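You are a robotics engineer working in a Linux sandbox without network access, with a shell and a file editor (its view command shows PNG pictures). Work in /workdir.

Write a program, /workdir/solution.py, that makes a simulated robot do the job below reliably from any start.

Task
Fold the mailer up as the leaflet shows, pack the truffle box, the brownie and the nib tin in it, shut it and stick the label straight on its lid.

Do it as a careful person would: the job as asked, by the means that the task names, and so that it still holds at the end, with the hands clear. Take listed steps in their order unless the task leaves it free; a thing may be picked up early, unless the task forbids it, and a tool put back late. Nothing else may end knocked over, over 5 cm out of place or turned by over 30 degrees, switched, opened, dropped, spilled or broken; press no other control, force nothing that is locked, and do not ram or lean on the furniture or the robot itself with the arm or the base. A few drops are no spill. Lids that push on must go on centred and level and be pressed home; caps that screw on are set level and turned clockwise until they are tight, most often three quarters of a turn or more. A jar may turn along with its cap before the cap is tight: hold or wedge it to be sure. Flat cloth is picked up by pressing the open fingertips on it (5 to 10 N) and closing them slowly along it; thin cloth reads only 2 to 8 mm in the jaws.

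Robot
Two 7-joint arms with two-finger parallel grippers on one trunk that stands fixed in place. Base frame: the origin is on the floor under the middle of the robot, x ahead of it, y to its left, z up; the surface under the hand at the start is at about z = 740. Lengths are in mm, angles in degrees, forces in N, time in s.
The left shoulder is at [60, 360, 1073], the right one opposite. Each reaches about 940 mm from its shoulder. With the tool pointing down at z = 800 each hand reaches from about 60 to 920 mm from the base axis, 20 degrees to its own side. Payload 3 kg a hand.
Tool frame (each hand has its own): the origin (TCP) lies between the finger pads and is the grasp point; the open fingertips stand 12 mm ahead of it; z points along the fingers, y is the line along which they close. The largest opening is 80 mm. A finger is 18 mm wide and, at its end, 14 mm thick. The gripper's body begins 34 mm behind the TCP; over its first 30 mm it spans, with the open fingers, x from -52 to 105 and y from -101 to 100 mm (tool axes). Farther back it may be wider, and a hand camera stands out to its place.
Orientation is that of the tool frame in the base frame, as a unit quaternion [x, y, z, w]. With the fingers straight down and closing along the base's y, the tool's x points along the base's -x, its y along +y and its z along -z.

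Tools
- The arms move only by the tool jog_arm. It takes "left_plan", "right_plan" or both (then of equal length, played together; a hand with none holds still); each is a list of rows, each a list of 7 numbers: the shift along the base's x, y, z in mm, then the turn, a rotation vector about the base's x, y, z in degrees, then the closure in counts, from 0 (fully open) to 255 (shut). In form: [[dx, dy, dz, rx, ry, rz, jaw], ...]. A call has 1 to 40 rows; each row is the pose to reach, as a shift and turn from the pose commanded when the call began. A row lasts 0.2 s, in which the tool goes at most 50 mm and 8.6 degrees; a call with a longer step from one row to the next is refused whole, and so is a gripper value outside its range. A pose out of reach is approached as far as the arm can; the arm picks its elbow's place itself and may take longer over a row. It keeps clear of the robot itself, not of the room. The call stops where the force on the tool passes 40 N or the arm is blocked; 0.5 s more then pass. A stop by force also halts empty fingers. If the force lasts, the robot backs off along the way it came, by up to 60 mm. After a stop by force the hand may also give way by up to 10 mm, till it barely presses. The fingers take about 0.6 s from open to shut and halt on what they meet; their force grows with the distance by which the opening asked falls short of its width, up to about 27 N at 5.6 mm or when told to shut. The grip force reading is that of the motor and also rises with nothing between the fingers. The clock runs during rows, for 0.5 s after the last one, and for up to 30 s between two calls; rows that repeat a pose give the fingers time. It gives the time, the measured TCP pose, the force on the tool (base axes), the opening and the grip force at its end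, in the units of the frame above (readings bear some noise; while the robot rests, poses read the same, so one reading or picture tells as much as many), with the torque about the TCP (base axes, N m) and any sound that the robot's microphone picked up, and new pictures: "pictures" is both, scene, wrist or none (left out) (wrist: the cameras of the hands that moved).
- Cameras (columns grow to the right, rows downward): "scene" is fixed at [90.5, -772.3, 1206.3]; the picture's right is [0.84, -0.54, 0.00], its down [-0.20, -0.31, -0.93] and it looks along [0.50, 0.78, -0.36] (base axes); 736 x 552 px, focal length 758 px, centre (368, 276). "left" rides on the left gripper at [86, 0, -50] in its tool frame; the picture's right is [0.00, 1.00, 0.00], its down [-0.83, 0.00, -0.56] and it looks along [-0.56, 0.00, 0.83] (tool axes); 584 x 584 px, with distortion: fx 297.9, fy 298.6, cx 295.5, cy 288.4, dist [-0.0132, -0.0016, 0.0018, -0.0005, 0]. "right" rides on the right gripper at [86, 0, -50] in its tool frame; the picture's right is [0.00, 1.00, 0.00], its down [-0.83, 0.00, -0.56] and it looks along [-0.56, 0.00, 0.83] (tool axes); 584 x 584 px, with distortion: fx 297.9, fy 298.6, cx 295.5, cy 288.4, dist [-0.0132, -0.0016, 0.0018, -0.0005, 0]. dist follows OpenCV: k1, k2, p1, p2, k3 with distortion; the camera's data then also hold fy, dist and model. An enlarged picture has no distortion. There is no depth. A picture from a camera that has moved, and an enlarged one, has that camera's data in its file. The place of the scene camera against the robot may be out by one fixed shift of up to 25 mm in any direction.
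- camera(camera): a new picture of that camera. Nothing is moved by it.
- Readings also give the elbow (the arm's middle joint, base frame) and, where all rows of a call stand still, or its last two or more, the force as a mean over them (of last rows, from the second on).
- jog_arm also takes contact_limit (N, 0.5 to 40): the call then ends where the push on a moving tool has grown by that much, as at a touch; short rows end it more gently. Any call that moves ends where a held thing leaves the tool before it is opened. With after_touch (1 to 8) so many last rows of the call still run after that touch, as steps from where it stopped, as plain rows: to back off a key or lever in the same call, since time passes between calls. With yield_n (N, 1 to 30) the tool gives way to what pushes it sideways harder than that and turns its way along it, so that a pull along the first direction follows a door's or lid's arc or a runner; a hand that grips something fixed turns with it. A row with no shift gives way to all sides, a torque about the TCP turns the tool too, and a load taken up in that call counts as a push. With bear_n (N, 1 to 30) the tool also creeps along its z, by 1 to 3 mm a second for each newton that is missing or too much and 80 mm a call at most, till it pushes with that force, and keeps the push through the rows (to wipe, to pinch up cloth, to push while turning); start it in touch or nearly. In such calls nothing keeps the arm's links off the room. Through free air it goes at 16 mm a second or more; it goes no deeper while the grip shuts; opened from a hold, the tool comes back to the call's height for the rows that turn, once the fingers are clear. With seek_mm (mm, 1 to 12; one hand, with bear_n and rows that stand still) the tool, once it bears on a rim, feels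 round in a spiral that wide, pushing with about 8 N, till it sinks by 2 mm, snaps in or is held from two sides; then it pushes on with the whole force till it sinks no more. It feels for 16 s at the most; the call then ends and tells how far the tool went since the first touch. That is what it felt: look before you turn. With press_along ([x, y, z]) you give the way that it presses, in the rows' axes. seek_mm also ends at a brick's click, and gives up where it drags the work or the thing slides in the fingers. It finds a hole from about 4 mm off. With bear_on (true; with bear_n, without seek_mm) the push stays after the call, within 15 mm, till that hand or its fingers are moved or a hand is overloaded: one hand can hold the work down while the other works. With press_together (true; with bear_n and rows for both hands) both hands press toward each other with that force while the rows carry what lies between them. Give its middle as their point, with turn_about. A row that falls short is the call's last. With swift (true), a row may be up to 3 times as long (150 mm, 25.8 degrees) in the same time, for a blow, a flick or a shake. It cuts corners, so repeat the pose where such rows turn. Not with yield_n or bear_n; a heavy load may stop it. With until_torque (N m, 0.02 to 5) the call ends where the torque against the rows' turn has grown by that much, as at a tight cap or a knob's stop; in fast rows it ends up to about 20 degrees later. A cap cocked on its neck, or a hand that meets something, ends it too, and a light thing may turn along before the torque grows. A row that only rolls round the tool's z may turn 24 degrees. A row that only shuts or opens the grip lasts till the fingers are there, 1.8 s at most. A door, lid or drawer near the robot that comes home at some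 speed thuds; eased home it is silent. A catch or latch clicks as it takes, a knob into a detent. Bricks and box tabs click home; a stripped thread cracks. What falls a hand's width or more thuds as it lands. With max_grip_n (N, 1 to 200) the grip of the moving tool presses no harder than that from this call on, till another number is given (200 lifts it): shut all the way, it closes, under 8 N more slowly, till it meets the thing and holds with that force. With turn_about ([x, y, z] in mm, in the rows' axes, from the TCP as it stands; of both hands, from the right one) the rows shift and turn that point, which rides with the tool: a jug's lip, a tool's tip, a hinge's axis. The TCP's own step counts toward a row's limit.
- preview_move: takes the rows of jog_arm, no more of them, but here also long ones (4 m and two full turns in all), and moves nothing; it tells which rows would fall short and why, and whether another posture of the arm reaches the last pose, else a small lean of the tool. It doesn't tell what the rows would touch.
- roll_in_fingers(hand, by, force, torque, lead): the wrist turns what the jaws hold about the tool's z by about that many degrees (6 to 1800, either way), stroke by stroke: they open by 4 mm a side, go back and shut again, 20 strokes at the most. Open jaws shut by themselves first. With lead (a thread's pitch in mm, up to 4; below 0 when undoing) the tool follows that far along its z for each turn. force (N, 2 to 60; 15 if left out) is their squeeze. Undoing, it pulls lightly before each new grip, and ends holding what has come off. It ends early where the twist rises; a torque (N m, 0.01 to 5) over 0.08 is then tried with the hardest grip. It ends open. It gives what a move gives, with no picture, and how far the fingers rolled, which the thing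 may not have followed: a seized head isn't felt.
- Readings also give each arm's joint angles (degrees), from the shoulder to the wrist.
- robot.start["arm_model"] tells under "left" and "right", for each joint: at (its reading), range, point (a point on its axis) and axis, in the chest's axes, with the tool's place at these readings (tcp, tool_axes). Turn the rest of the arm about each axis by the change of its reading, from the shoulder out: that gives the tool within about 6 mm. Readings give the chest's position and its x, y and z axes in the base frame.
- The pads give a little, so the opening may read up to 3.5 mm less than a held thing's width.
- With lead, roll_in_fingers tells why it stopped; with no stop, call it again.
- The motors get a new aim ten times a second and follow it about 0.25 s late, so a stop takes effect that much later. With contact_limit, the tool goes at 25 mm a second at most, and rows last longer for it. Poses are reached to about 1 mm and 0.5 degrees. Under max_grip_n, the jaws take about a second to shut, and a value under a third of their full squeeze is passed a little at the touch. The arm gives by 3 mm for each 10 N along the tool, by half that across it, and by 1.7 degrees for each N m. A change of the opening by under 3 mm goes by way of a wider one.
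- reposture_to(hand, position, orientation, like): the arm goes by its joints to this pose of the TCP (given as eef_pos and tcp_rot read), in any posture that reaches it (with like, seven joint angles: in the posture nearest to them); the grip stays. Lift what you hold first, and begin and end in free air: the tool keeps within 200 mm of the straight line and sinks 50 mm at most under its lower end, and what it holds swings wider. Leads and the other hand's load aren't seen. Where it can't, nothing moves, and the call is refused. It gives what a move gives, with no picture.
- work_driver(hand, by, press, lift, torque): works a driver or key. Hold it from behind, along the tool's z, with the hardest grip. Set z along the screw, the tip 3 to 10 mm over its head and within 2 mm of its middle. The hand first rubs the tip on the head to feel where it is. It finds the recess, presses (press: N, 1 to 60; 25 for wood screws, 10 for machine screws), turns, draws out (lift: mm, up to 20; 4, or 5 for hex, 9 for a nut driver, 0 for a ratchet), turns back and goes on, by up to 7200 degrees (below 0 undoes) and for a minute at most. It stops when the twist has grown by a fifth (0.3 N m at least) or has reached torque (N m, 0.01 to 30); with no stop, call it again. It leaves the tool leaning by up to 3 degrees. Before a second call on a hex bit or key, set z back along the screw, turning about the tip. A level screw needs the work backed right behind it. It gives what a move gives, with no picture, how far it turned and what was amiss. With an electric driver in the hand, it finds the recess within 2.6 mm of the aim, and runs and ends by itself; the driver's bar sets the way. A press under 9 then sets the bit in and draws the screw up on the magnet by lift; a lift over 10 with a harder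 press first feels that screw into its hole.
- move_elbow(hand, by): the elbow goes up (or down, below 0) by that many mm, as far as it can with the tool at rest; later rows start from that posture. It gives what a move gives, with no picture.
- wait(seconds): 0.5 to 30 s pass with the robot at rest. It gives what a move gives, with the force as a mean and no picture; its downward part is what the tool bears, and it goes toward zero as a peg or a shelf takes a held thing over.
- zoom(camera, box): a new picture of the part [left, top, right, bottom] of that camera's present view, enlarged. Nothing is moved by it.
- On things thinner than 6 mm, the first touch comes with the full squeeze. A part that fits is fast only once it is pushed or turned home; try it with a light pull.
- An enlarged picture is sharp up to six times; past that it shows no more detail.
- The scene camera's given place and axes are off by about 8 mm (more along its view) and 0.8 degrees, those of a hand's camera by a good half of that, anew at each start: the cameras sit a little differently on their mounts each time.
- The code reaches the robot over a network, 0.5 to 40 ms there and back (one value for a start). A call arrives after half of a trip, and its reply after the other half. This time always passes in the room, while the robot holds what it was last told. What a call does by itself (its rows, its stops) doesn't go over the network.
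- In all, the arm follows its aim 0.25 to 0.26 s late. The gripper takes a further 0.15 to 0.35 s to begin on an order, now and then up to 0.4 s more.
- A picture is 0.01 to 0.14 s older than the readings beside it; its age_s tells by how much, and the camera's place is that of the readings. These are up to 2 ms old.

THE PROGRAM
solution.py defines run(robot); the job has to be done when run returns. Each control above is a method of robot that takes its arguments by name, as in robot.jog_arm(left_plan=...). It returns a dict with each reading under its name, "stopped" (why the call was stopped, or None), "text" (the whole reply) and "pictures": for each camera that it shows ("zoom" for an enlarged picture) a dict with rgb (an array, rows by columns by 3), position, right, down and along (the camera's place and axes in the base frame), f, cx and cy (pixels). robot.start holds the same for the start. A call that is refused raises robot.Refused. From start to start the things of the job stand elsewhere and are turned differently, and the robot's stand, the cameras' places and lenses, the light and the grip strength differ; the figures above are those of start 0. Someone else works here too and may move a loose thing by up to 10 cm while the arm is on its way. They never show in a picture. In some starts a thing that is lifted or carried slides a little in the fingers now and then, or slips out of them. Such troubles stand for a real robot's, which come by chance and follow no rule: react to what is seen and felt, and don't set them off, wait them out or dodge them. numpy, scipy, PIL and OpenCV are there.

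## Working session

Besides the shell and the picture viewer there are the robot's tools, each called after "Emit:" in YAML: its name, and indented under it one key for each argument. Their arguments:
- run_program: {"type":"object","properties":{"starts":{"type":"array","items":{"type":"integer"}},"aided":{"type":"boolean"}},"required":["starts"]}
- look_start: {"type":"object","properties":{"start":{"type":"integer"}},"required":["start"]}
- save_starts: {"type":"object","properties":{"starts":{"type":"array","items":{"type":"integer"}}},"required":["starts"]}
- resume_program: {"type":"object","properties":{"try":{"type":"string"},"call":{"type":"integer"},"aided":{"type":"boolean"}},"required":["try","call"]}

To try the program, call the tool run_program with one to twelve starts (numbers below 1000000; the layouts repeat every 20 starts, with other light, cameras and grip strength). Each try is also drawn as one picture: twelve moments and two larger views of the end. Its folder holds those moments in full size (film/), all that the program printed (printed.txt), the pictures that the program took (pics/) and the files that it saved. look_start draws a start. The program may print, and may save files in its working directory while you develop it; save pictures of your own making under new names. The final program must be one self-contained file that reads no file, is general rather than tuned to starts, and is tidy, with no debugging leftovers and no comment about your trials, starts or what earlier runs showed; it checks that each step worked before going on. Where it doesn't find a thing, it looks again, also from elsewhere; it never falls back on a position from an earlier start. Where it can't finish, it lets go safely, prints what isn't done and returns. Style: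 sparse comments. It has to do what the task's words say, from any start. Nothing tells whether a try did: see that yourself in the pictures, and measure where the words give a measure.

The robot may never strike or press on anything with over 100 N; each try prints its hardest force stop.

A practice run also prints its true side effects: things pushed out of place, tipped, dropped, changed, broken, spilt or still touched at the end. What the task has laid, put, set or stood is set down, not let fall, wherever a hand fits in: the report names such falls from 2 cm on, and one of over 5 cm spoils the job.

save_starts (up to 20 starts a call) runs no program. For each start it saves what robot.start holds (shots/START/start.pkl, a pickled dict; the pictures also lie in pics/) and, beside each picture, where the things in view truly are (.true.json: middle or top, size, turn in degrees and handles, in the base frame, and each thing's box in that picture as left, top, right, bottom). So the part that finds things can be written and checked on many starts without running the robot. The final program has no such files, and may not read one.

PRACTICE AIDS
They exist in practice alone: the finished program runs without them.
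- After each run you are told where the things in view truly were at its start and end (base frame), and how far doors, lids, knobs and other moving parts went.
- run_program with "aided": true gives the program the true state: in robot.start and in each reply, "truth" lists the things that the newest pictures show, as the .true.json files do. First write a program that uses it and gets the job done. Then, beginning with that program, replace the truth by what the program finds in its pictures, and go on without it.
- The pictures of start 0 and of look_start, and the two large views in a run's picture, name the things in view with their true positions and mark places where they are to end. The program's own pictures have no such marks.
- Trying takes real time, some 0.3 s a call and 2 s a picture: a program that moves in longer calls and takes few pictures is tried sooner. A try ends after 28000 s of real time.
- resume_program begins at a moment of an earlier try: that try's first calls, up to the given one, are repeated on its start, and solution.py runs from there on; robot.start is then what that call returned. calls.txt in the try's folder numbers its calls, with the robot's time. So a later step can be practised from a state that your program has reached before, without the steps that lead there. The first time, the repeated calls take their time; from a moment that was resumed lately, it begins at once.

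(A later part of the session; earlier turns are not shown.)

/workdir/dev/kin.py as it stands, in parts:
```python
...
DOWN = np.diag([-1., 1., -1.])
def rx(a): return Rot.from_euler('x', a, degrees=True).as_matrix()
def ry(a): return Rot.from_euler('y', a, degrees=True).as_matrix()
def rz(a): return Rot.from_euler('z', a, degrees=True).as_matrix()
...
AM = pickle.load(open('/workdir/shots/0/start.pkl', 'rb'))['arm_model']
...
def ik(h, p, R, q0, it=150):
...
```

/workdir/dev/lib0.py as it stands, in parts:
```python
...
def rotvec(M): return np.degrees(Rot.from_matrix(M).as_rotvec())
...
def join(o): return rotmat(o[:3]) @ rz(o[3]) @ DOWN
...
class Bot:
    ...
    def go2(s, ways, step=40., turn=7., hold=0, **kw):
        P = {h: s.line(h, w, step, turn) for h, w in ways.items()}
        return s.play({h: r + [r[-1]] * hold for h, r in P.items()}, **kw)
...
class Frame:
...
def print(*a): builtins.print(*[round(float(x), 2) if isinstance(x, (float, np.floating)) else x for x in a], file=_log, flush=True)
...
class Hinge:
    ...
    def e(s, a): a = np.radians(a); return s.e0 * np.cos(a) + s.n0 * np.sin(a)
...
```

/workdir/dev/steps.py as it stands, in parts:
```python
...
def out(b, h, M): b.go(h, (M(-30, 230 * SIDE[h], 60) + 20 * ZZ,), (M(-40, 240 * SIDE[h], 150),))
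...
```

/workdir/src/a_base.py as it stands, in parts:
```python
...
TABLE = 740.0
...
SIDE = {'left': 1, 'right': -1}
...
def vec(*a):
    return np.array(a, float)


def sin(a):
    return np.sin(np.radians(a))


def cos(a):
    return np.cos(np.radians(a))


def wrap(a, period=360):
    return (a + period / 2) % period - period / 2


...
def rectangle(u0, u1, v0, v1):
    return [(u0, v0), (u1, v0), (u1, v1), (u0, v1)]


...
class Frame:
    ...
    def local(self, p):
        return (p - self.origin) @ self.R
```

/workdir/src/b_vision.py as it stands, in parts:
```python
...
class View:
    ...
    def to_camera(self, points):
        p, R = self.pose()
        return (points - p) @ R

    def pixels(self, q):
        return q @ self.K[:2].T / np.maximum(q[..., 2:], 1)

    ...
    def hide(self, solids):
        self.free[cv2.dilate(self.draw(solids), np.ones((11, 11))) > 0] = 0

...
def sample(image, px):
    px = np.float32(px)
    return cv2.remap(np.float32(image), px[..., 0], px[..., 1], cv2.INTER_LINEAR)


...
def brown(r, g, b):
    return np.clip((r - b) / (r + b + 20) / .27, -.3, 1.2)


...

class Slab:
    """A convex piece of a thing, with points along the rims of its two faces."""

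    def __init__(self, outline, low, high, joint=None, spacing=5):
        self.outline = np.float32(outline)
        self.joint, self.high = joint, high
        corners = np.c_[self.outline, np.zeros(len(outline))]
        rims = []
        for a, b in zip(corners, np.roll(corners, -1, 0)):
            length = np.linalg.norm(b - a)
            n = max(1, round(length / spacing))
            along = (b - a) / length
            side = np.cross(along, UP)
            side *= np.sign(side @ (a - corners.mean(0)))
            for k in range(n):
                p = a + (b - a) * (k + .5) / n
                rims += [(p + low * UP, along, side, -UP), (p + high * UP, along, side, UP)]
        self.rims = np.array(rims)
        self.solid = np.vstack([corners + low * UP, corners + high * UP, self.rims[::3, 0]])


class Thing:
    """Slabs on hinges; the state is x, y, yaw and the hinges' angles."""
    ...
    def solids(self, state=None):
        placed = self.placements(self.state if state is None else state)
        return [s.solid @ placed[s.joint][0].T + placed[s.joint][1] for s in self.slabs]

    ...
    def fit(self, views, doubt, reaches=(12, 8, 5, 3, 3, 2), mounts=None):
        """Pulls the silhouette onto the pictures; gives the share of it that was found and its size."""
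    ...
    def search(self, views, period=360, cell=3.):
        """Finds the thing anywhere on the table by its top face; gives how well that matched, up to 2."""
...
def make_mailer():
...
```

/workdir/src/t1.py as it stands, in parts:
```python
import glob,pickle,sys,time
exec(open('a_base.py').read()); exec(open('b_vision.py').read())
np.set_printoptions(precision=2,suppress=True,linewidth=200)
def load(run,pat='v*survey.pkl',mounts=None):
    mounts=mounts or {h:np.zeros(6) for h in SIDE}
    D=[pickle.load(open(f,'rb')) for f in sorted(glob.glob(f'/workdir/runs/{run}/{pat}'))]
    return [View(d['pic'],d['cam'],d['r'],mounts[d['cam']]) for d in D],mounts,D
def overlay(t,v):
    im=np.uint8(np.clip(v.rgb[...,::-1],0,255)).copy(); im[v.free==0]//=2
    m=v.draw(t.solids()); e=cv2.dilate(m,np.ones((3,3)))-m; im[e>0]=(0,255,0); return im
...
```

View /tmp/m1.png

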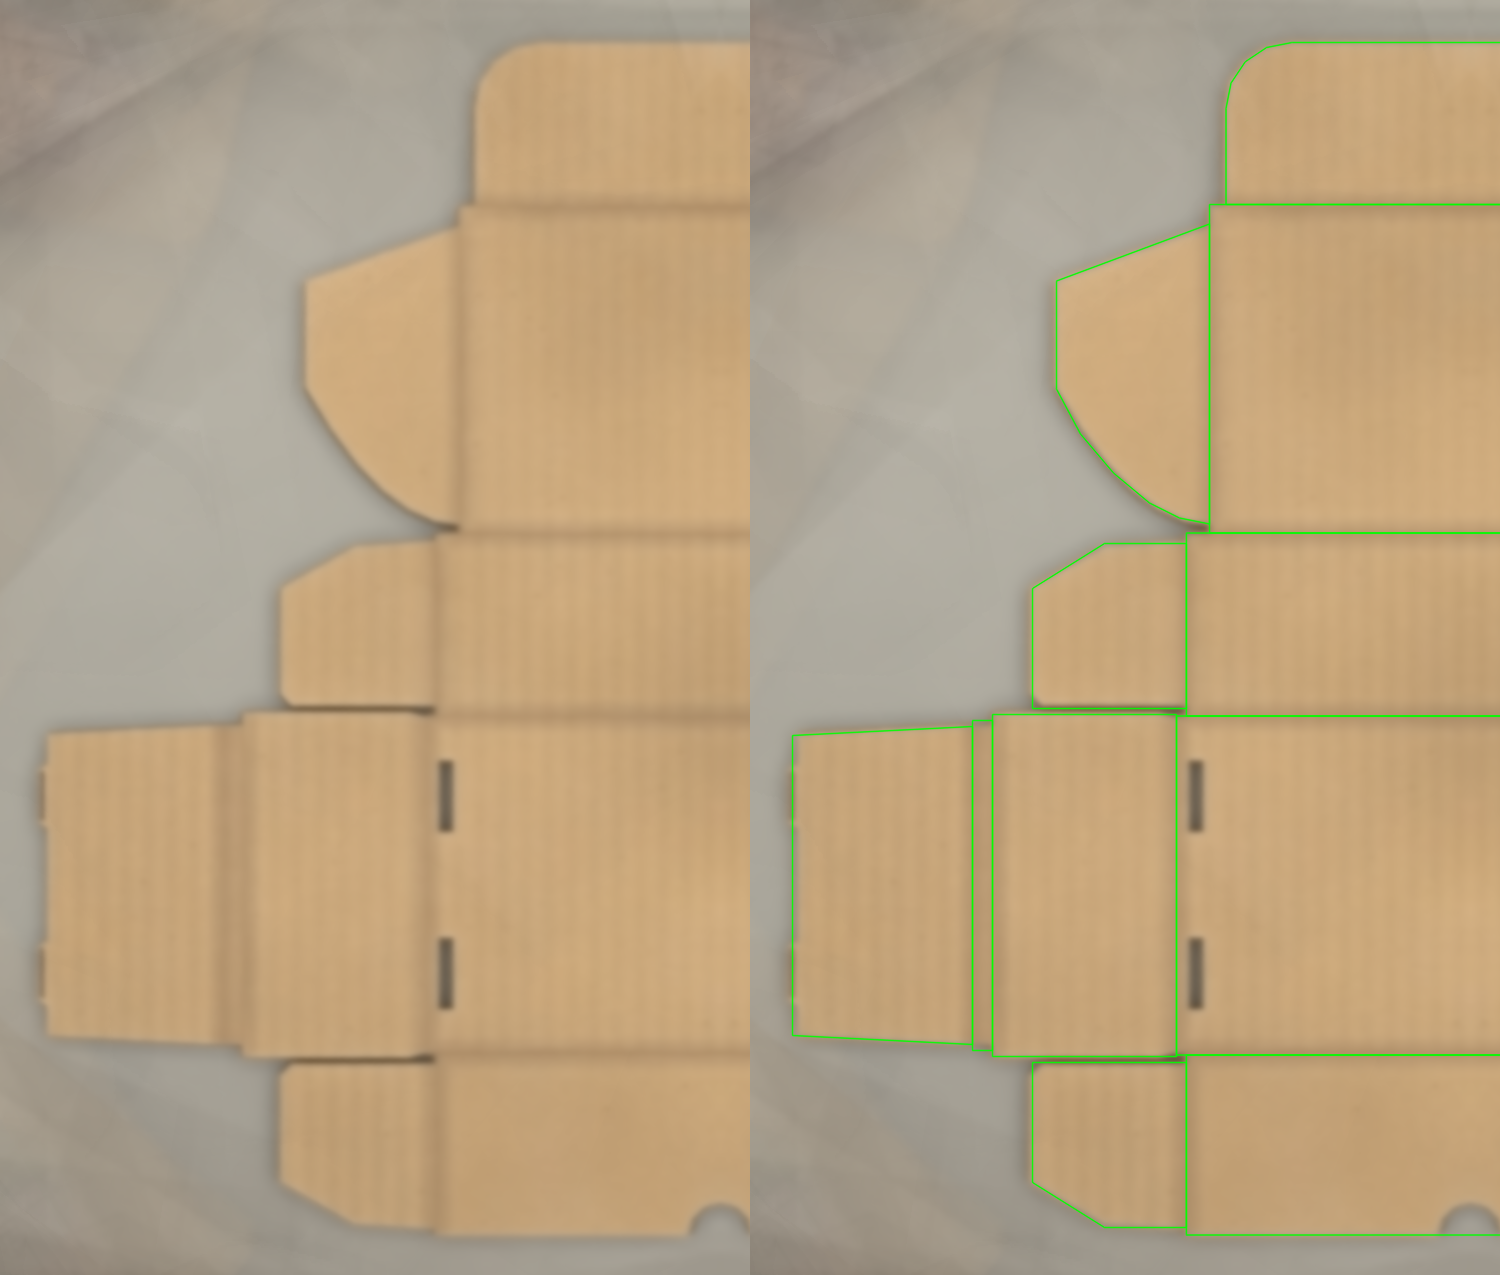

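View /tmp/m.png

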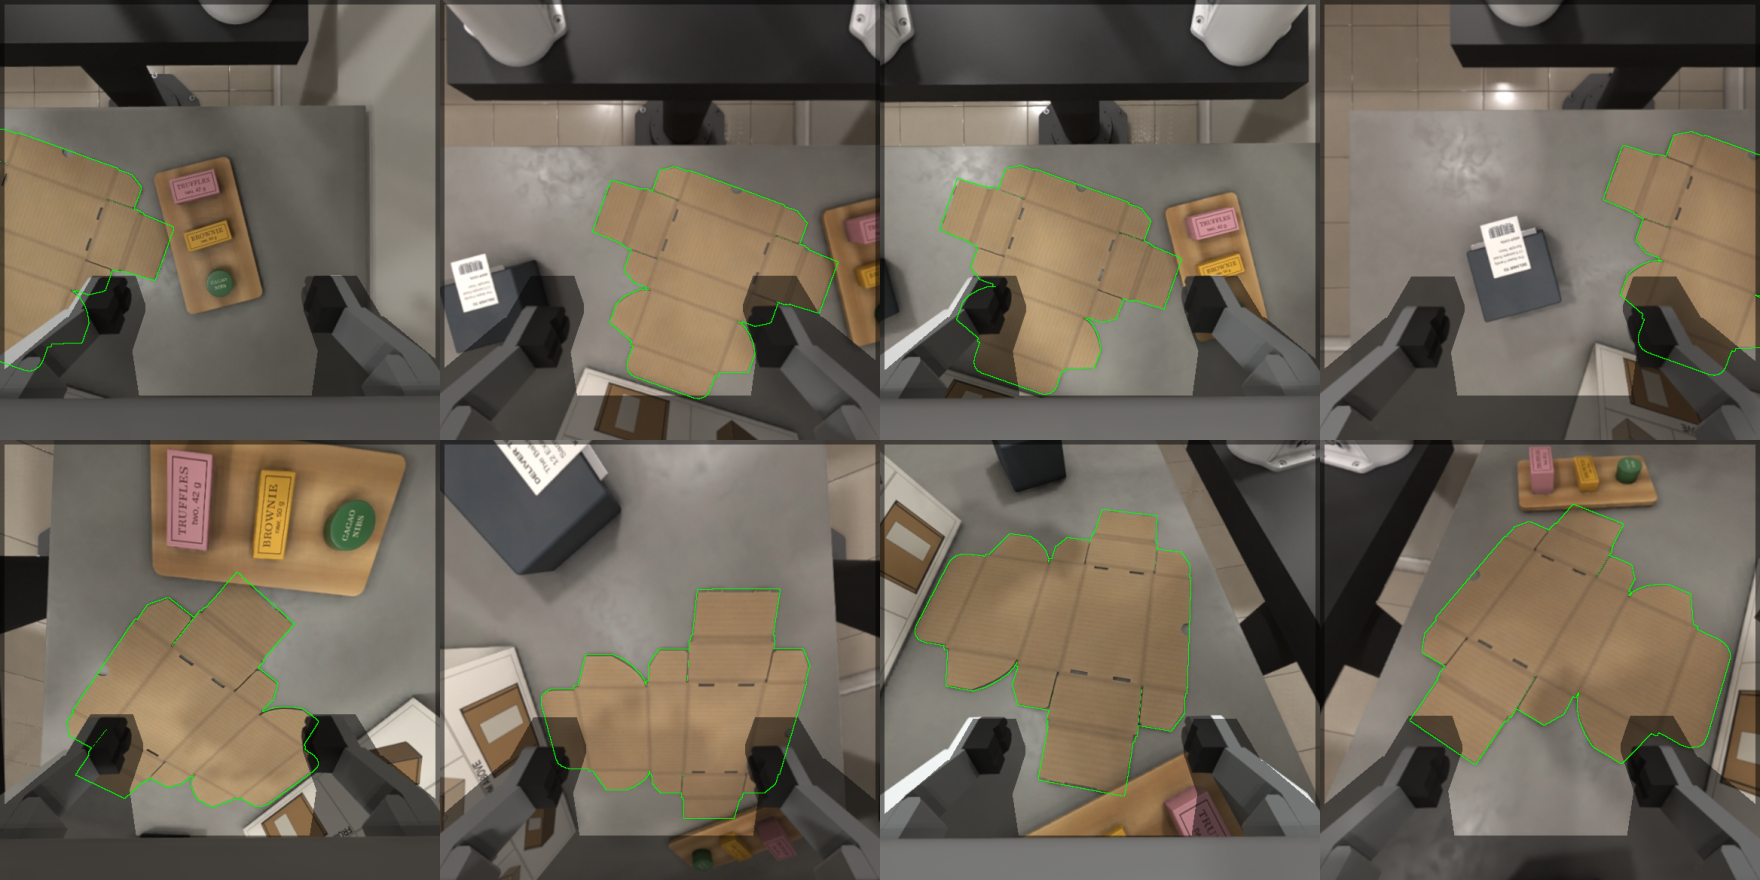

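```bash
cd /workdir/src; cat > t3.py <<'E'
from t1 import *
for k in range(100,110):
    V,mounts,D=load(f'045_start{k}'); m=make_mailer(); T=D[-1]['truth']['mailer']; tr=vec(*T['centre'][:2],wrap(T['yaw']+90)); m.state[:3]=tr
    # finer truth from all pivots
    doubt=np.r_[20,20,10,np.zeros(16)]; out=[]
    for h in SIDE:
        m.state[:3]=tr; W=[v for v in V if v.hand==h]; b=m.fit(W,doubt,(12,8,6,4,3,3,2,2,2),mounts); out+=[m.state[:3]-tr,round(b[0],2)]
        s=m.state.copy(); e=[]
        for w in W: m.state[:]=s; m.fit([w],doubt,(3,2,2)); e.append((m.state-s)[:2].round(1).tolist())
        out.append(e)
    print(k,*out)
E
python3 t3.py
```

```text
100 [-0.18  1.29 -0.03] 0.95 [[-0.0, 0.6], [0.1, 0.0], [-0.2, 0.0], [0.0, -0.2]] [-0.5  -0.22  0.05] 0.93 [[0.1, 0.5], [0.1, -0.8], [0.0, -0.4], [-0.0, 0.1]]
101 [0.12 2.   0.23] 0.92 [[0.1, 0.3], [0.1, -0.4], [-0.1, 0.3], [-0.1, -0.1]] [ 0.01 -0.29  0.46] 0.92 [[0.0, 0.1], [0.1, -1.0], [-0.1, 0.2], [0.1, 0.1]]
102 [-1.76  1.19  0.25] 0.89 [[0.0, 0.9], [-0.3, -0.1], [0.1, -0.3], [0.2, -0.2]] [-2.15 -0.78  0.55] 0.9 [[-0.1, 0.5], [0.2, -0.7], [0.1, -0.1], [0.0, -0.0]]
103 [ 1.5  -0.97  0.47] 0.92 [[-0.0, 0.1], [-0.4, 0.1], [-0.0, -0.2], [0.1, 0.1]] [ 1.07 -1.15  0.35] 0.94 [[-0.3, 0.0], [-0.2, -0.9], [0.2, 0.2], [0.0, -0.1]]
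104 [ 2.18  1.41 -0.06] 0.95 [[0.6, 1.1], [-0.7, -0.0], [-0.1, -0.4], [0.3, 0.0]] [ 0.62  0.12 -0.22] 0.91 [[-0.4, 0.5], [0.1, -1.1], [0.2, -0.0], [0.1, -0.0]]
105 [-1.28 -0.1   0.17] 0.95 [[-0.0, 0.8], [-0.1, -0.0], [0.0, -0.1], [0.1, -0.1]] [-0.75 -1.61  0.25] 0.92 [[-0.2, 0.2], [-0.0, -0.7], [0.1, 0.1], [0.1, -0.1]]
106 [ 0.88 -0.31 -0.35] 0.94 [[0.3, 1.1], [-0.4, -0.0], [-0.2, -0.3], [0.2, 0.0]] [ 0.66 -1.05 -0.34] 0.92 [[-0.1, 0.4], [-0.5, -1.1], [0.1, -0.0], [0.0, -0.1]]
107 [0.65 0.09 0.33] 0.94 [[0.1, 0.6], [-0.0, -0.2], [0.0, 0.0], [0.1, 0.1]] [ 0.07 -0.5   0.02] 0.94 [[-0.9, 0.1], [-0.6, -0.6], [0.3, 0.2], [0.0, -0.1]]
108 [1.63 1.5  0.1 ] 0.92 [[0.1, 0.1], [-0.2, -0.1], [0.1, 0.2], [0.0, 0.1]] [0.72 0.42 0.05] 0.91 [[-0.4, -0.1], [0.1, -0.9], [0.2, 0.2], [0.1, -0.1]]
109 [ 0.92 -0.23  0.24] 0.89 [[-0.1, -0.2], [0.3, 0.4], [-0.1, -0.1], [0.0, -0.0]] [ 0.99 -1.09  0.06] 0.89 [[-0.7, 0.2], [0.0, -0.9], [0.5, 0.3], [0.0, -0.4]]
```

```bash
cd /workdir/runs; ls -d 04[0-4]*; sed -n 1,200p 041_start59/log.txt | sed 's/ [lr] e=\[[^]]*\]//g; s/ el=[-0-9]*//g; s/  */ /g' | cut -c1-170 | head -90
```

```text
040_start19
040_start39
040_start59
040_start79
040_start99
041_start19
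041_start39
041_start59
041_start79
042_start59
043_start59
044_start59
 [8] hold t=8.3 F=[-2.6 2.7 18.1] w=79.9 [503 12 741 -6 0]
lift True [[-8.4, 2.4, 5.4], [-4.7, -3.4, 12.1], [-5.9, -1.3, 22.4], [-3.2, -1.9, 39.2], [-1.9, -1.4, 51.9]]
 fWal=51.9 [509 11 742 -6 1]
 [20] 140 t=23.2 F=[-5.4 -2. 2.6] w=39.5 hold=15 fWal=137.6 lfEar=-5.6 rfEar=-5.6
 fWal=73.8 lfEar=-0.9 rfEar=-0.9
=== front done 22
[53.7, 24.9, -43.5, 120.2, 56.6, 44.3, 77.5]
 [30] hold t=37.9 F=[-5.3 4.6 18.7] w=79.9
lift True [(4, 5.6, 0.8), (9, 7.3, 1.0), (15, 6.4, 0.4), (22, 3.8, 0.5), (29, 4.4, 0.5), (35, 4.2, 0.4)]
 bWal=26.6 Lid=13.4 rLidWin=9.8
 bWal=5.6 Lid=-1.9 rLidWin=0.5
lift True [(12, 4.6, -0.3), (22, 5.0, -0.8), (34, 4.8, -1.1), (46, 4.9, -1.0), (58, 3.7, -2.9)]
 bWal=45.9 Lid=14.4 rLidWin=2.6 [507 10 741 -7 0]
 [53] 92 t=65.2 F=[ 1.7 -1.1 1. ] w=0.0 hold=18 bWal=84.9 Lid=8.9 rLidWin=4.9
 bWal=34.8 Lid=0.7 rLidWin=1.3
 [61] hold t=78.1 F=[-6.8 2.1 20.7] w=76.0
 [63] over t=83.7 F=[1.4 0.6 0.2] w=0.0 hold=19 bWal=26.9 Lid=6.8
 [64] turned t=89.8 F=[0.3 0.3 1.1] w=0.0 hold=19
 [65] slid t=91.4 F=[-0.4 0.6 6.3] w=0.0 hold=20 bWal=137.4 lbEar=-3.1 Lid=1.6 rbEar=-3.1
 !![66] short right [518.7 -44.8 772.2] [ 6.4 -0.1 10.1] [0.2 0.1 0. ] [ 6.8 -0.5 20.9] [43.1, 40.0, -15.6, 105.5, 34.6, 61.5, 22.4]
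 [66] pressed t=92.9 F=[ 6.8 -0.5 20.9] w=0.0 hold=19 bWal=144.4 lbEar=-13.6 rbEar=-13.6
 [68] held t=99.4 F=[ 2.3 0.8 11.6] w=0.0 hold=19 bWal=151 lbEar=-38.5 rbEar=-38.5
 rest bWal=88.4 lbEar=-15.5 rbEar=-15.5
=== walls done 70
 [73] pinched t=111.1 F=[0.8 0.8 0.9] w=2.6 bWal=84.5 fWal=89.9 [507 8 741 -7 0]
 [481 -42 742 0 0]
 [76] press t=115.7 F=[-2.6 -2. 16.2] w=2.6
 lfEar=91.4
 bWal=88.8 lbEar=91.9
 bWal=85.8 fWal=82.1 rOutWal=2.4 rWalTop=2.1 [481 -44 766 0 10]
flap [ 1. 193. 49.]
 fWal=87.8 lInnWal=7.4 lOutWal=12.8 lWalTop=8.2 [481 -43 744 0 2]
 [96] press t=150.2 F=[-0.7 -1.9 11.4] w=2.6 fWal=90 [482 -44 741 0 0]
 [97] up t=152.1 F=[0.2 1.2 0.2] w=0.0 hold=12 lOutWal=77.8
 lInnWal=1.4 lWalTop=1.3
 vertical lInnWal=7 lOutWal=82.1 lWalTop=13.1
 [103] over t=163.6 F=[1.6 0.4 2.2] w=47.9 hold=11 lInnWal=12.7 lOutWal=90.5 lWalTop=76.5
 down lbEar=89.4 lInnWal=45.5 lWalTop=94.9
 squeezed 38.0 lInnWal=110 lWalTop=70.1
 ~~[106] heard: click, click
 g4 29.7 lfEar=89.5 lInnWal=92.6 lWalTop=87.8
 home 29.6 lInnWal=90.1 lWalTop=89.9
 lWalTop=89.2
=== left done 113
 [117] pinched t=188.6 F=[-0.3 0. 0.6] w=2.8 [482 -42 742 0 0]
 [480 11 742 0 0]
 [120] press t=192.9 F=[-3.4 0.6 12.9] w=2.9
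 rfEar=92 rOutWal=0.3
 bWal=91.3 rbEar=91.5
 [481 12 762 0 10]
flap [ 0. -192. 56.]
 rInnWal=6.8 rOutWal=13.2 rWalTop=7.6 [481 10 746 0 0]
 [140] press t=227.9 F=[-1.6 2.1 13.6] w=2.9 [482 10 742 0 0]
 [141] up t=229.8 F=[ 0.1 0. -0.2] w=0.0 hold=13 bWal=83.8 rInnWal=4.7 rLidWin=4.2 rOutWal=79.3 rWalTop=5.5
 Lid=-0.7 rInnWal=1.4 rOutWal=35.2 rWalTop=1.3
 vertical rInnWal=6.6 rOutWal=81.4 rWalTop=13.6
 [147] over t=241.4 F=[0.9 1.2 1. ] w=47.8 hold=12 rInnWal=12.4 rOutWal=89.8 rWalTop=75.8
 down rbEar=89.5 rInnWal=48.9 rWalTop=91.4
 squeezed 36.2 rfEar=89.6 rInnWal=110.2 rWalTop=69.8
 ~~[150] heard: click, click
 g4 29.8 rInnWal=91.4 rWalTop=89.1
 home 29.6 rInnWal=90.2 rWalTop=89.7
 rWalTop=89.1
=== right done 157
27.8 6.1
brownie 27.8
 [168] set t=275.8 F=[ 0.2 -0.1 -0.5] w=27.8
brownie [-2. 2. 12.]
39.7 5.2
truffle box 39.7
 [178] set t=295.6 F=[-5. 4. 15.6] w=39.8 lInnWal=89.4 lWalTop=91
truffle box [ 0. 49. 21.]
 lWalTop=89.8 [481 13 741 0 0]
44.8 7.8
nib tin 44.8
 [188] set t=315.4 F=[-0.5 0.5 -0.2] w=44.8
nib tin [ 2. -44. 14.]
 [481 8 741 0 0]
=== packed 190
 [197] rim [ -4.6 -93.9 63.6] t=331.7 F=[-2.7 0.4 18.3] w=55.8 rWalTop=89.8
 lInnWal=89.9 lLidWin=94.9 lWalTop=89.5
 [208] rim [-5. 94.5 63.4] t=347.9 F=[-3. -0.9 19.5] w=55.7 hold=18
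 rInnWal=89.8 rLidWin=93.9 rWalTop=89.5
=== wings done 214
 [218] l90 t=369.6 F=[ 0.2 -0.7 2.7] w=29.6 hold=21 bWal=89.2 Lid=87.9 TucFla=4.2
 [219] f126 t=370.9 F=[-0.3 0.1 8.2] w=29.6 hold=20 lWalTop=89.8 TucFla=35.3
 [220] f151 t=372.2 F=[-6.4 -0.9 2.2] w=29.5 hold=19 TucFla=51.4 [484 8 741 1 0]
 [221] raised t=374.7 F=[-2.7 0.1 1.1] w=30.0 hold=19 Lid=83.7 TucFla=24 [486 8 741 2 0]
 [223] entered t=376.4 F=[0.1 0. 3.1] w=29.9 hold=18 Lid=92
 let go bWal=86.4 Lid=64
```

```bash
cd /workdir/runs; for k in 19 39 79; do echo "--- $k"; sed -n '/left done/,/right done/p' 041_start$k/log.txt | sed 's/ [lr] e=\[[^]]*\]//g; s/ el=[-0-9]*//g; s/  */ /g' | cut -c1-130 | head -22; done
```

```text
--- 19
=== left done 116
 [120] pinched t=193.2 F=[0.5 0.4 0. ] w=2.6
 [480 10 742 0 0]
 [123] press t=197.5 F=[-2.8 1.2 12.2] w=2.6
 rfEar=91.1
 lWalTop=89.6 rbEar=91.8 rLidWin=34
 bWal=90.2 [482 14 762 0 9]
flap [ 0. -190. 56.]
 rInnWal=7.1 rOutWal=12.7 rWalTop=7.9 [482 12 746 0 0]
 [143] press t=231.9 F=[-2.9 0.4 11.1] w=2.9 [482 12 742 0 0]
 [144] up t=233.9 F=[-0.1 -3.8 -0.9] w=0.0 hold=10 rInnWal=4.9 rLidWin=63.6 rOutWal=78 rWalTop=5.8
 bWal=84 rInnWal=1.4 rWalTop=1.3
 vertical lInnWal=89.9 rInnWal=7.4 rLidWin=82.5 rOutWal=82.1 rWalTop=9.7
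 [150] over t=245.6 F=[ 0. -1.7 1.7] w=47.3 hold=12 rInnWal=13.4 rLidWin=118.3 rOutWal=90.5 rWalTop=74.4 [483 14 741 1 0]
 down rInnWal=48.7 rWalTop=90.8
 squeezed 38.1 rbEar=89.6 rInnWal=110 rWalTop=70
 ~~[153] heard: click, click
 g4 30.3 rInnWal=96.3 rWalTop=84.1
 home 29.5 rInnWal=91.4 rWalTop=89
 rLidWin=78.1 rWalTop=87.9 [483 12 741 0 0]
 Lid=-1.5
=== right done 160
--- 39
=== left done 110
 [114] pinched t=190.7 F=[-0.8 -0.6 0.6] w=2.7
 [479 9 743 0 0]
 [117] press t=195.1 F=[-2.9 0.9 11.5] w=2.7 fWal=89.9 [480 9 741 0 0]
 rfEar=91.8
 rbEar=56.8 rLidWin=39.3
 bWal=91.2 [481 13 763 0 9]
flap [ 0. -190. 58.]
 rInnWal=9 rOutWal=10.6 rWalTop=9.8 [481 11 746 0 1]
 [137] press t=229.7 F=[-1.8 0.1 12.6] w=2.6 [481 10 742 0 0]
 [138] up t=231.7 F=[ 1.6 -0.2 0.9] w=0.1 hold=9 rLidWin=29.7 rOutWal=0
FAIL right outer wall
--- 79
=== left done 112
 [116] pinched t=190.2 F=[ 0. -0.8 0.3] w=3.1 lInnWal=92.3
 [481 10 742 0 0]
 [119] press t=194.7 F=[-5.1 1.3 17. ] w=3.1
 rfEar=92.8
 bWal=90.1 rbEar=91.6 rLidWin=30.8 rOutWal=0.3 [483 11 742 0 0]
 [482 13 763 0 10]
flap [ -1. -191. 57.]
 rInnWal=6.2 rOutWal=12.7 rWalTop=7 [483 11 747 0 0]
 [139] press t=230.3 F=[-2.7 0.9 11. ] w=2.9 [483 12 742 0 0]
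 [140] up t=232.3 F=[ 1.3 -2.4 -1.1] w=0.0 hold=11 bWal=83.8 lWalTop=86.7 Lid=-3.3 rLidWin=65.1 rOutWal=78.5
 Lid=-0.6 rInnWal=1.4 rLidWin=31.5 rOutWal=35.3 rWalTop=1.3
 vertical Lid=-3.9 rInnWal=7.8 rLidWin=88.3 rOutWal=81.6 rWalTop=14.6
 [146] over t=244.2 F=[-2.3 -0.9 2. ] w=48.8 hold=11 Lid=-1.3 rInnWal=12.6 rLidWin=117.5 rOutWal=90.3 rWalTop=75.4
 down rInnWal=51.5 rLidWin=135.5 rWalTop=89.3
 squeezed 37.5 rbEar=89.6 rfEar=89.6 rInnWal=110 rLidWin=112.4 rWalTop=70 [485 12 741 1 0]
 ~~[150] heard: click, click
 g4 30.0 rInnWal=92.2 rWalTop=88.2
 home 29.7 rInnWal=91.1 rLidWin=114.6
 rLidWin=77.7
=== right done 156
```

```bash
cd /workdir/dev; cat > scan.py <<'E'
from kin import *
SIDE={'left':1,'right':-1}
def P(h, lean, out=False):
    s = SIDE[h]; return rx(-lean * s) @ rz((-90 if out else 90) * s) @ DOWN
K={'hold48':('left',(33,0,12),ry(48)@DOWN),'front0':('right',(-130,0,12),DOWN),'front28':('right',(-125,0,45),ry(-28)@DOWN),'front28b':('right',(-30,0,45),ry(-28)@DOWN),
'hold-12':('left',(-12,35,12),ry(-12)@DOWN),'lidlift':('right',(235,-110,12),rz(-10)@P('right',22)),'lid90':('right',(65,-110,170),rz(-10)@P('right',22)),'side':('left',(0,200,12),P('left',0,1)),
'over':('right',(220,-90,50),P('right',42)),'over2':('right',(-20,-90,120),P('right',42)),'press':('right',(100,-52,120),rz(-10)@ry(28)@DOWN),
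'pinchL':('left',(-57,66,47),P('left',18,1)),'pinchR':('right',(-57,-66,47),P('right',18,1)),
'earLf':('left',(-110,195,35),P('left',65)),'earLb':('left',(116,195,35),P('left',65)),'earLi':('left',(58,92,35),P('left',65)),'earRf':('right',(-110,-195,35),P('right',65)),'earRb':('right',(116,-195,35),P('right',65)),'earRi':('right',(58,-92,35),P('right',65)),
'flapL':('left',(-44,255,22),P('left',45)),'flapR':('right',(-44,-255,22),P('right',45)),'wallL':('left',(-6,250,74),DOWN),'wallL2':('left',(-6,258,142),DOWN),'wallR':('right',(-6,-250,74),DOWN),
'rimL':('left',(-5,187,100),P('left',84)),'rimL2':('left',(-5,107,72),P('left',84)),'rimR2':('right',(-5,-107,72),P('right',84)),'wingL':('left',(110,180,92),P('left',78)),'tuck':('right',(56,-70,213),P('right',77)),'close':('right',(50,-20,200),P('right',0)),'close2':('right',(-60,-20,76),P('right',0)),'label':('right',(-33,-50,80),rz(-12)@rx(54)@DOWN),'lfinger':('left',(24,0,75),rz(-30)@P('left',24,1))}
print(AM['left']['range'],AM['right']['range'])
cases=[(x,y,a) for x in (340,400,470,540) for y,a in ((-90,0),(0,0),(70,0),(0,-15),(0,15))]
print(' '*9,' '.join(f'{x}' for x,y,a in cases)); print(' '*9,' '.join(f'{y if y else a:3d}' for x,y,a in cases))
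for n,(h,p,R) in K.items():
    row=[]
    for x,y,a in cases:
        Q=rz(a); s=SIDE[h]; T=Q@R; roll=np.degrees(np.arctan2(T[1,0],T[0,0]))
        out=[]
        for q7 in ((-150,-90) if n in('side','pinchL','pinchR','lfinger') else (0,60)):
            q0=list(AM[h]['at']); q0[6]=q7; q,e,m,Pp=ik(h,V(x,y,740)+Q@V(*p),T,q0,45); lo,hi=np.array(AM[h]['range']).T
            out.append((e>2,-m,np.argmin(np.minimum(q-lo,hi-q))+1))
            if e<2 and m>12: break
        bad,m,j=min(out); row.append(' XX' if bad else '  .' if -m>12 else f'{-m:.0f}'.rjust(2)[-2:]+'abcdefg'[j-1])
    print(f'{n:9s}',' '.join(row))
E
time python3 scan.py
```

```text
[[-164.0, 164.0], [-99.0, 99.0], [-164.0, 164.0], [6.0, 174.0], [-164.0, 164.0], [-33.0, 179.0], [-209.0, 119.0]] [[-164.0, 164.0], [-99.0, 99.0], [-164.0, 164.0], [6.0, 174.0], [-164.0, 164.0], [-33.0, 179.0], [-209.0, 119.0]]
          340 340 340 340 340 400 400 400 400 400 470 470 470 470 470 540 540 540 540 540
          -90   0  70 -15  15 -90   0  70 -15  15 -90   0  70 -15  15 -90   0  70 -15  15
hold48      .   .   .   .   .   .   .   .   .   .   .   .   .   .   .  XX   .   .  XX   .
front0     7d   .   .   .   .   .   .   .   .   .   .   .   .   .   .   .   .   .   .   .
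front28    1d  XX  XX  XX  8d  XX  XX  XX  XX  XX  XX  XX  XX  XX  XX  XX  XX  2g  3g   .
front28b   XX  XX  XX  XX  XX  XX  XX  XX  XX  XX  XX  XX 12g  2g   .   .   .   .   .   .
hold-12     . 10g  XX   .   .   .   .   .   .   .   .   .   .   .   .   .   .   .   .   .
lidlift     .   .   .   .   .   .   .   .   .   .   .   .   .   .   .   .   .   .   .   .
lid90     11d   .   . 11d   .   .   .   .   .   .   .   .   .   .   .   .   .   .   .   .
side        . 10d  4d   .  3d   .   .   .   . 11d   .   .   .   .   .   .   .   .   .   .
over        .   .   .   .   .   .   .   .   .   .   .   .   .   .   .   .   .   .   .   .
over2      4d   .   . 12d   .   .   .   .   .   .   .   .   .   .   .   .   .   .   .   .
press       .   .   .   .   .   .   .   .   .   .   .   .   .   .   .   .   .   .   .   .
pinchL      .   .   .   .   .   .   .   .   .   .   .   .   .   .   .   .   .   .   .   .
pinchR      .   .   .   .   .   .   .   .   .   .   .   .   .   .   .   .   .   .   .   .
earLf      7d  4d  5d   .  XX   . 11d 12d   .  1d   .   .   .   .  9d   .   .   .   .   .
earLb       .   .   .   .   .   .   .   .   .   .   .   .   .   .   .   .   .   .   .   .
earLi       .   .   .   .   .   .   .   .   .   .   .   .   .   .   .   .   .   .   .   .
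earRf      5d  4d  6d  XX   .   . 11d   .  1d   .   .   .   . 10d   .   .   .   .   .   .
earRb       .   .   .   .   .   .   .   .   .   .   .   .   .   .   .   .   .   .   .   .
earRi       .   .   .   .   .   .   .   .   .   .   .   .   .   .   .   .   .   .   .   .
flapL     12d  8d  9d   .  XX   .   .   .   .  5d   .   .   .   .   .   .   .   .   .   .
flapR     10d  8d 11d  XX   .   .   .   .  5d   .   .   .   .   .   .   .   .   .   .   .
wallL      8d  XX  XX 11d  XX   . 10d  7d   .  XX   .   .   .   . 11d   .   .   .   .   .
wallL2     6d  XX  XX 10d  XX   .  9d  6d   .  XX   .   .   .   . 10d   .   .   .   .   .
wallR      XX  XX  6d  XX 11d  7d 10d   .  XX   .   .   .   . 11d   .   .   .   .   .   .
rimL        .   .   .   .  3d   .   .   .   . 11d   .   .   .   .   .   .   .   .   .   .
rimL2       .   .   .   . 10d   .   .   .   .   .   .   .   .   .   .   .   .   .   .   .
rimR2       .   .   . 10d   .   .   .   .   .   .   .   .   .   .   .   .   .   .   .   .
wingL       .   .   .   .   .   .   .   .   .   .   .   .   .   .   .   .   .   .   .   .
tuck        .   .   .  9d   .   .   .   .   .   .   .   .   .   .   .   .   .   .   .   .
close      XX  XX  XX  XX  XX  XX  XX  XX  XX  3g  1g  XX  XX  XX  9g  7g  2g  1g  XX   .
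close2     XX  XX  XX  XX  1g  1g  1g  1g  XX  8g  7g  5g  3g  1g   .   .  9g  5g  1g   .
label      6d   .   .  XX   .   .   .   .  8e   .   .   .   .   .   .   .   .   .   .   .
lfinger     .   .   .   .   .   .   .   .   .   .   .   .   .   .   .   .   .   .   .   .
real	0m39.384s
user	0m38.438s
sys	0m0.184s
```

```bash
cd /workdir/dev; cat > ../solution.py <<'E'
E
cat > e14.py <<'E'
def run(robot):
    b = Bot(robot); h = 'right'
    b.go2({'left': [(V(520, 330, 1000), DOWN, 0)], h: [(V(330, -60, 900), DOWN, 0)]}, hold=1); print(b.r['right_joint angles'])
    p0, R0 = b.cmd[h]; first = 1
    for x in (370, 410, 460):
        for y in (-70, 0, 70):
            line = []
            for yaw in (-15, 0, 15, 30):
                M = Frame((x, y), yaw); t = ''
                for lean in (14, 21, 28):
                    K = [(M(-130, 0, 40), 0), (M(-122, 0, 25), 7), (M(-112, 0, 40), lean * .8), (M(-95, 0, 60), lean), (M(-65, 0, 60), lean), (M(-30, 0, 50), lean)]
                    rows = [[*map(float, p - p0), *map(float, rotvec(M.R @ ry(-l) @ DOWN @ R0.T)), 0] for p, l in K]
                    r = robot.preview_move(right_plan=rows); s = r['text']
                    if first and 'short' in s: print(s[:600]); first = 0
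                    t += ('.' if 'short' not in s else ''.join(sorted(set(re.findall(r'[Rr]ows? (\d)', s))))) + '/'
                line.append(f'{t:14s}')
            print(x, y, *line)
    print(s[:500])
E
cat lib0.py e14.py > ../solution.py; echo ok
```

```text
ok
```

Emit:
run_program:
  starts: [0]
  aided: true

```text
start 0: the program ran to its end; ended at 7 s after 109 calls; force stops 0; side effects: none; picture: runs/046_start0/film.png
truly, at the start (base frame, mm): mailer middle [365.0, -91.0, 741.0], turned -89.0 degrees; truffle box middle [608.0, 319.0, 770.0], turned -20.0 degrees; mailer inside top [369.0, -91.0, 743.0], turned -89.0 degrees; brownie middle [687.0, 290.0, 761.0], turned -17.0 degrees; nib tin middle [765.0, 262.0, 763.0], turned 70.0 degrees; label middle [544.0, -389.0, 815.0], turned -118.0 degrees; mailer leaflet middle [797.0, -147.0, 873.0], turned -86.0 degrees; small beech board middle [687.0, 290.0, 746.0], turned 70.0 degrees; label feeder middle [582.0, -409.0, 777.0], turned -118.0 degrees; mailer right lid wing middle [540.0, -197.0, 741.0], turned to 0.0 degrees (shut 90.0, open 0.0); mailer tuck flap middle [619.0, -86.0, 741.0], turned to -0.0 degrees (shut 90.0, open 0.0); mailer left inner wall middle [361.0, 105.0, 741.0], turned to 0.0 degrees (shut 90.0, open 0.0); mailer lid middle [537.0, -88.0, 741.0], turned to -0.0 degrees (shut 90.0, open 0.0); mailer right back ear middle [453.0, -209.0, 741.0], turned to 0.0 degrees (shut 90.0, open 0.0); mailer left wall top middle [362.0, 72.0, 741.0], turned to 0.0 degrees (shut 90.0, open 0.0); mailer left back ear middle [448.0, 30.0, 741.0], turned to 0.0 degrees (shut 90.0, open 0.0)
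truly, at the end (base frame, mm): mailer middle [365.0, -91.0, 741.0], turned -89.0 degrees; truffle box middle [608.0, 319.0, 770.0], turned -20.0 degrees; mailer inside top [369.0, -91.0, 743.0], turned -89.0 degrees; brownie middle [687.0, 290.0, 761.0], turned -17.0 degrees; nib tin middle [765.0, 262.0, 763.0], turned 70.0 degrees; label middle [544.0, -389.0, 815.0], turned -118.0 degrees; mailer front wall middle [278.0, -93.0, 741.0], turned to 0.0 degrees (shut 90.0, open 0.0); mailer left front ear middle [277.0, 27.0, 741.0], turned to -0.0 degrees (shut 90.0, open 0.0); mailer left outer wall middle [362.0, 38.0, 741.0], turned to -0.0 degrees (shut 90.0, open 0.0); mailer back wall middle [452.0, -89.0, 741.0], turned to -0.0 degrees (shut 90.0, open 0.0); mailer left wall top middle [362.0, 72.0, 741.0], turned to 0.0 degrees (shut 90.0, open 0.0); mailer left back ear middle [448.0, 30.0, 741.0], turned to 0.0 degrees (shut 90.0, open 0.0); mailer right front ear middle [281.0, -213.0, 741.0], turned to -0.0 degrees (shut 90.0, open 0.0); mailer right outer wall middle [367.0, -220.0, 741.0], turned to -0.0 degrees (shut 90.0, open 0.0); mailer left inner wall middle [361.0, 105.0, 741.0], turned to 0.0 degrees (shut 90.0, open 0.0); mailer right back ear middle [453.0, -209.0, 741.0], turned to 0.0 degrees (shut 90.0, open 0.0)
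truly, parts that move: mailer right lid wing turns from 90 (shut) to 0 (open) degrees: 0 at the start, 0 to 0 on the way, 0 at the end; mailer tuck flap turns from 90 (shut) to 0 (open) degrees: -0 at the start, -0 to -0 on the way, -0 at the end; mailer left inner wall turns from 90 (shut) to 0 (open) degrees: 0 at the start, 0 to 0 on the way, 0 at the end; mailer lid turns from 90 (shut) to 0 (open) degrees: -0 at the start, -0 to -0 on the way, -0 at the end; mailer right back ear turns from 90 (shut) to 0 (open) degrees: 0 at the start, 0 to 0 on the way, 0 at the end; mailer left wall top turns from 90 (shut) to 0 (open) degrees: 0 at the start, 0 to 0 on the way, 0 at the end; mailer left back ear turns from 90 (shut) to 0 (open) degrees: 0 at the start, 0 to 0 on the way, 0 at the end; mailer front wall turns from 90 (shut) to 0 (open) degrees: 0 at the start, 0 to 0 on the way, 0 at the end
```

```bash
cd /workdir; cat $(ls -d runs/* | tail -1)/log.txt
```

```text
[24.8, -7.0, 24.2, 155.8, 5.5, 30.6, 44.1]
370 -70 ./././         ./././         ./././         ./././        
370 0 ./././         ./././         ./././         ./././        
370 70 ./././         ./././         ./././         ./././        
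410 -70 ./././         ./././         ./././         ./././        
410 0 ./././         ./././         ./././         ./././        
410 70 ./././         ./././         ./././         ./././        
460 -70 ./././         ./././         ./././         ./././        
460 0 ./././         ./././         ./././         ./././        
460 70 ./././         ./././         ./././         ./././        
every row is in reach
```

```bash
cd /workdir; grep -rh -i "reach" runs/*/log.txt runs/*/printed.txt | cut -c1-220 | sort | uniq | head -8; head -12 runs/046_start0/calls.txt | cut -c1-200; grep -c . runs/046_start0/calls.txt
```

```text
every row is in reach
every row is in reach 0.6363649368286133
{'stopped': None, 'text': 'every row is in reach', 'every row is in reach': '', 'truth': [{'name': 'mailer', 'centre': [503.0, 12.0, 741.0], 'size': [196.0, 113.0, 3.0], 'yaw': -96.0, 'tilt': 0, 'foot_top_z': [740.0, 743
1 3.0 s jog_arm
2 3.0 s preview_move
3 3.1 s preview_move
4 3.1 s preview_move
5 3.1 s preview_move
6 3.2 s preview_move
7 3.2 s preview_move
8 3.2 s preview_move
9 3.3 s preview_move
10 3.3 s preview_move
11 3.3 s preview_move
12 3.4 s preview_move
109
```

```bash
cd /workdir/src; python3 - <<'E'
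s=open('b_vision.py').read()
s=s.replace('''class Slab:''','''def white(r, g, b):
    grey = np.minimum(np.minimum(r, g), b)
    return np.clip((grey - .6 * np.median(grey)) / (250 - .6 * np.median(grey)) * 1.2, -.2, 1.2)


def dark(r, g, b):
    grey = np.maximum(np.maximum(r, g), b)
    return np.clip(2.2 - 2.2 * grey / np.median(grey), -.2, 1.2)


def pale(r, g, b):
    return 1 - brown(r, g, b)


class Slab:''')
s+='''

def make_block(name, colour, length, width, low, high, middle=0):
    return Thing(name, colour, [Slab(rectangle(middle - length / 2, middle + length / 2, -width / 2, width / 2), low, high)])


def make_tin():
    return Thing('nib tin', green, [Slab([(22.5 * cos(a), 22.5 * sin(a)) for a in range(0, 360, 15)], 12, 34)])


def make_leaflet():
    hinge = {'lean': (None, vec(0, 0, 0), vec(0, -1, 0))}
    return Thing('leaflet', white, [Slab(rectangle(0, 325, -210, 210), 0, 1, 'lean', 12)], hinge)
'''
open('b_vision.py','w').write(s)
E
cat > t4.py <<'E'
from t1 import *
ims=[]
for k in range(100,110):
    V,mounts,D=load(f'045_start{k}'); m=make_mailer(); TT=D[-1]['truth']; T=TT['mailer']; m.state[:3]=vec(*T['centre'][:2],wrap(T['yaw']+90))
    m.fit(V,np.r_[20,20,10,np.zeros(16)],(12,8,6,4,3,3,2,2,2),mounts); V,_,_=load(f'045_start{k}',mounts=mounts)
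    # table edge
    x,y=np.meshgrid(np.arange(150,560,1.),np.arange(-450,451,10.),indexing='ij'); G=np.stack([x,y,0*x+TABLE],-1); tot=0;cnt=0
    for v in V: v.hide(m.solids())
    for v in V:
        q=v.to_camera(G); px=v.pixels(q); ok=(sample(v.free,px)>.9)&(q[...,2]>20); L=np.dstack([np.log(sample(v.rgb[...,c],px)+20) for c in range(3)])
        d=np.minimum(np.abs(L[4:]-L[:-4]).sum(2),.4); o=ok[4:]&ok[:-4]; tot=tot+(d*o).sum(1); cnt=cnt+o.sum(1)
    prof=tot/(cnt+20); xe=x[2:-2,0]; near=min(s[:,0].min() for s in m.solids()); sel=xe<near+30
    o=f'{k} edge {xe[sel][prof[sel].argmax()]:.0f} {prof[sel].max():.2f} next {prof[sel][np.abs(xe[sel]-xe[sel][prof[sel].argmax()])>8].max():.2f} blank {near:.0f} '
    things=[(make_block('truffle box',pink,76,40,12,48),180),(make_block('brownie',yellow,78,34,12,30),180),(make_tin(),15),(make_block('small beech board',brown,260,140,0,12),180),(make_block('label',white,80,56,74.5,75),180)]
    for t,per in things:
        s=t.search(V,per); a=t.fit(V,vec(10,10,10 if per>15 else 0)); T=TT[t.name]; e=t.state-vec(*T['centre'][:2],T['yaw']+90); e[2]=wrap(e[2],per)
        o+=f' |{t.name[:3]} {s:.2f} {a[0]:.2f} {e.round(1)}'
    print(o)
    foot=make_block('foot',white,60,420,0,0,30); s=foot.search(V,360); lf=make_leaflet(); lf.state[:]=*foot.state,54; a=lf.fit(V,vec(20,20,10,5),(20,12,8,5,3,3)); T=TT['mailer leaflet']; F=Frame(*T['centre'][:2],T['yaw']+90)
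    print('     leaf',round(s,2),F.local(vec(*foot.state[:2],TABLE))[:2],wrap(foot.state[2]-F.yaw),'fit',round(a[0],2),F.local(vec(*lf.state[:2],TABLE))[:2],wrap(lf.state[2]-F.yaw).round(1),lf.state[3].round(1),'at',F(-96,0,0)[:2],F.yaw)
    im=overlay(lf,V[6]); ims.append(cv2.resize(im,(360,360),interpolation=cv2.INTER_AREA))
cv2.imwrite('/tmp/m.png',np.vstack([np.hstack(ims[:5]),np.hstack(ims[5:])]))
E
python3 t4.py
```

```text
100 edge 163 0.38 next 0.27 blank 247  |tru 1.20 0.94 [-0.6  0.3 -0.1] |bro 1.04 0.83 [-0.4  0.1 -0.8] |nib 0.46 0.62 [3.1 0.7 5. ] |sma 1.09 0.87 [-0.6  0.3 -0. ] |lab 1.56 1.00 [-1.4  1.4 -0. ]
     leaf 0.49 [-93.54  -4.49] 0.12081718444824219 fit 0.94 [-93.43  -1.12] 0.1 57.6 at [ 701.23 -153.7 ] 4.0
101 edge 163 0.38 next 0.26 blank 224  |tru 0.89 1.00 [-1.5  1.3  0.5] |bro 1.08 0.78 [-0.4  0.6  0.7] |nib 0.92 0.42 [-1.6  0.9 -6. ] |sma 1.27 0.76 [ 0.3  1.5 -0.1] |lab 1.33 1.00 [-0.6  1.8 -0.5]Traceback (most recent call last):
  File "/workdir/src/t4.py", line 19, in <module>
    foot=make_block('foot',white,60,420,0,0,30); s=foot.search(V,360); lf=make_leaflet(); lf.state[:]=*foot.state,54; a=lf.fit(V,vec(20,20,10,5),(20,12,8,5,3,3)); T=TT['mailer leaflet']; F=Frame(*T['centre'][:2],T['yaw']+90)
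                                                                                                                                                                     ~~^^^^^^^^^^^^^^^^^^
KeyError: 'mailer leaflet'
```

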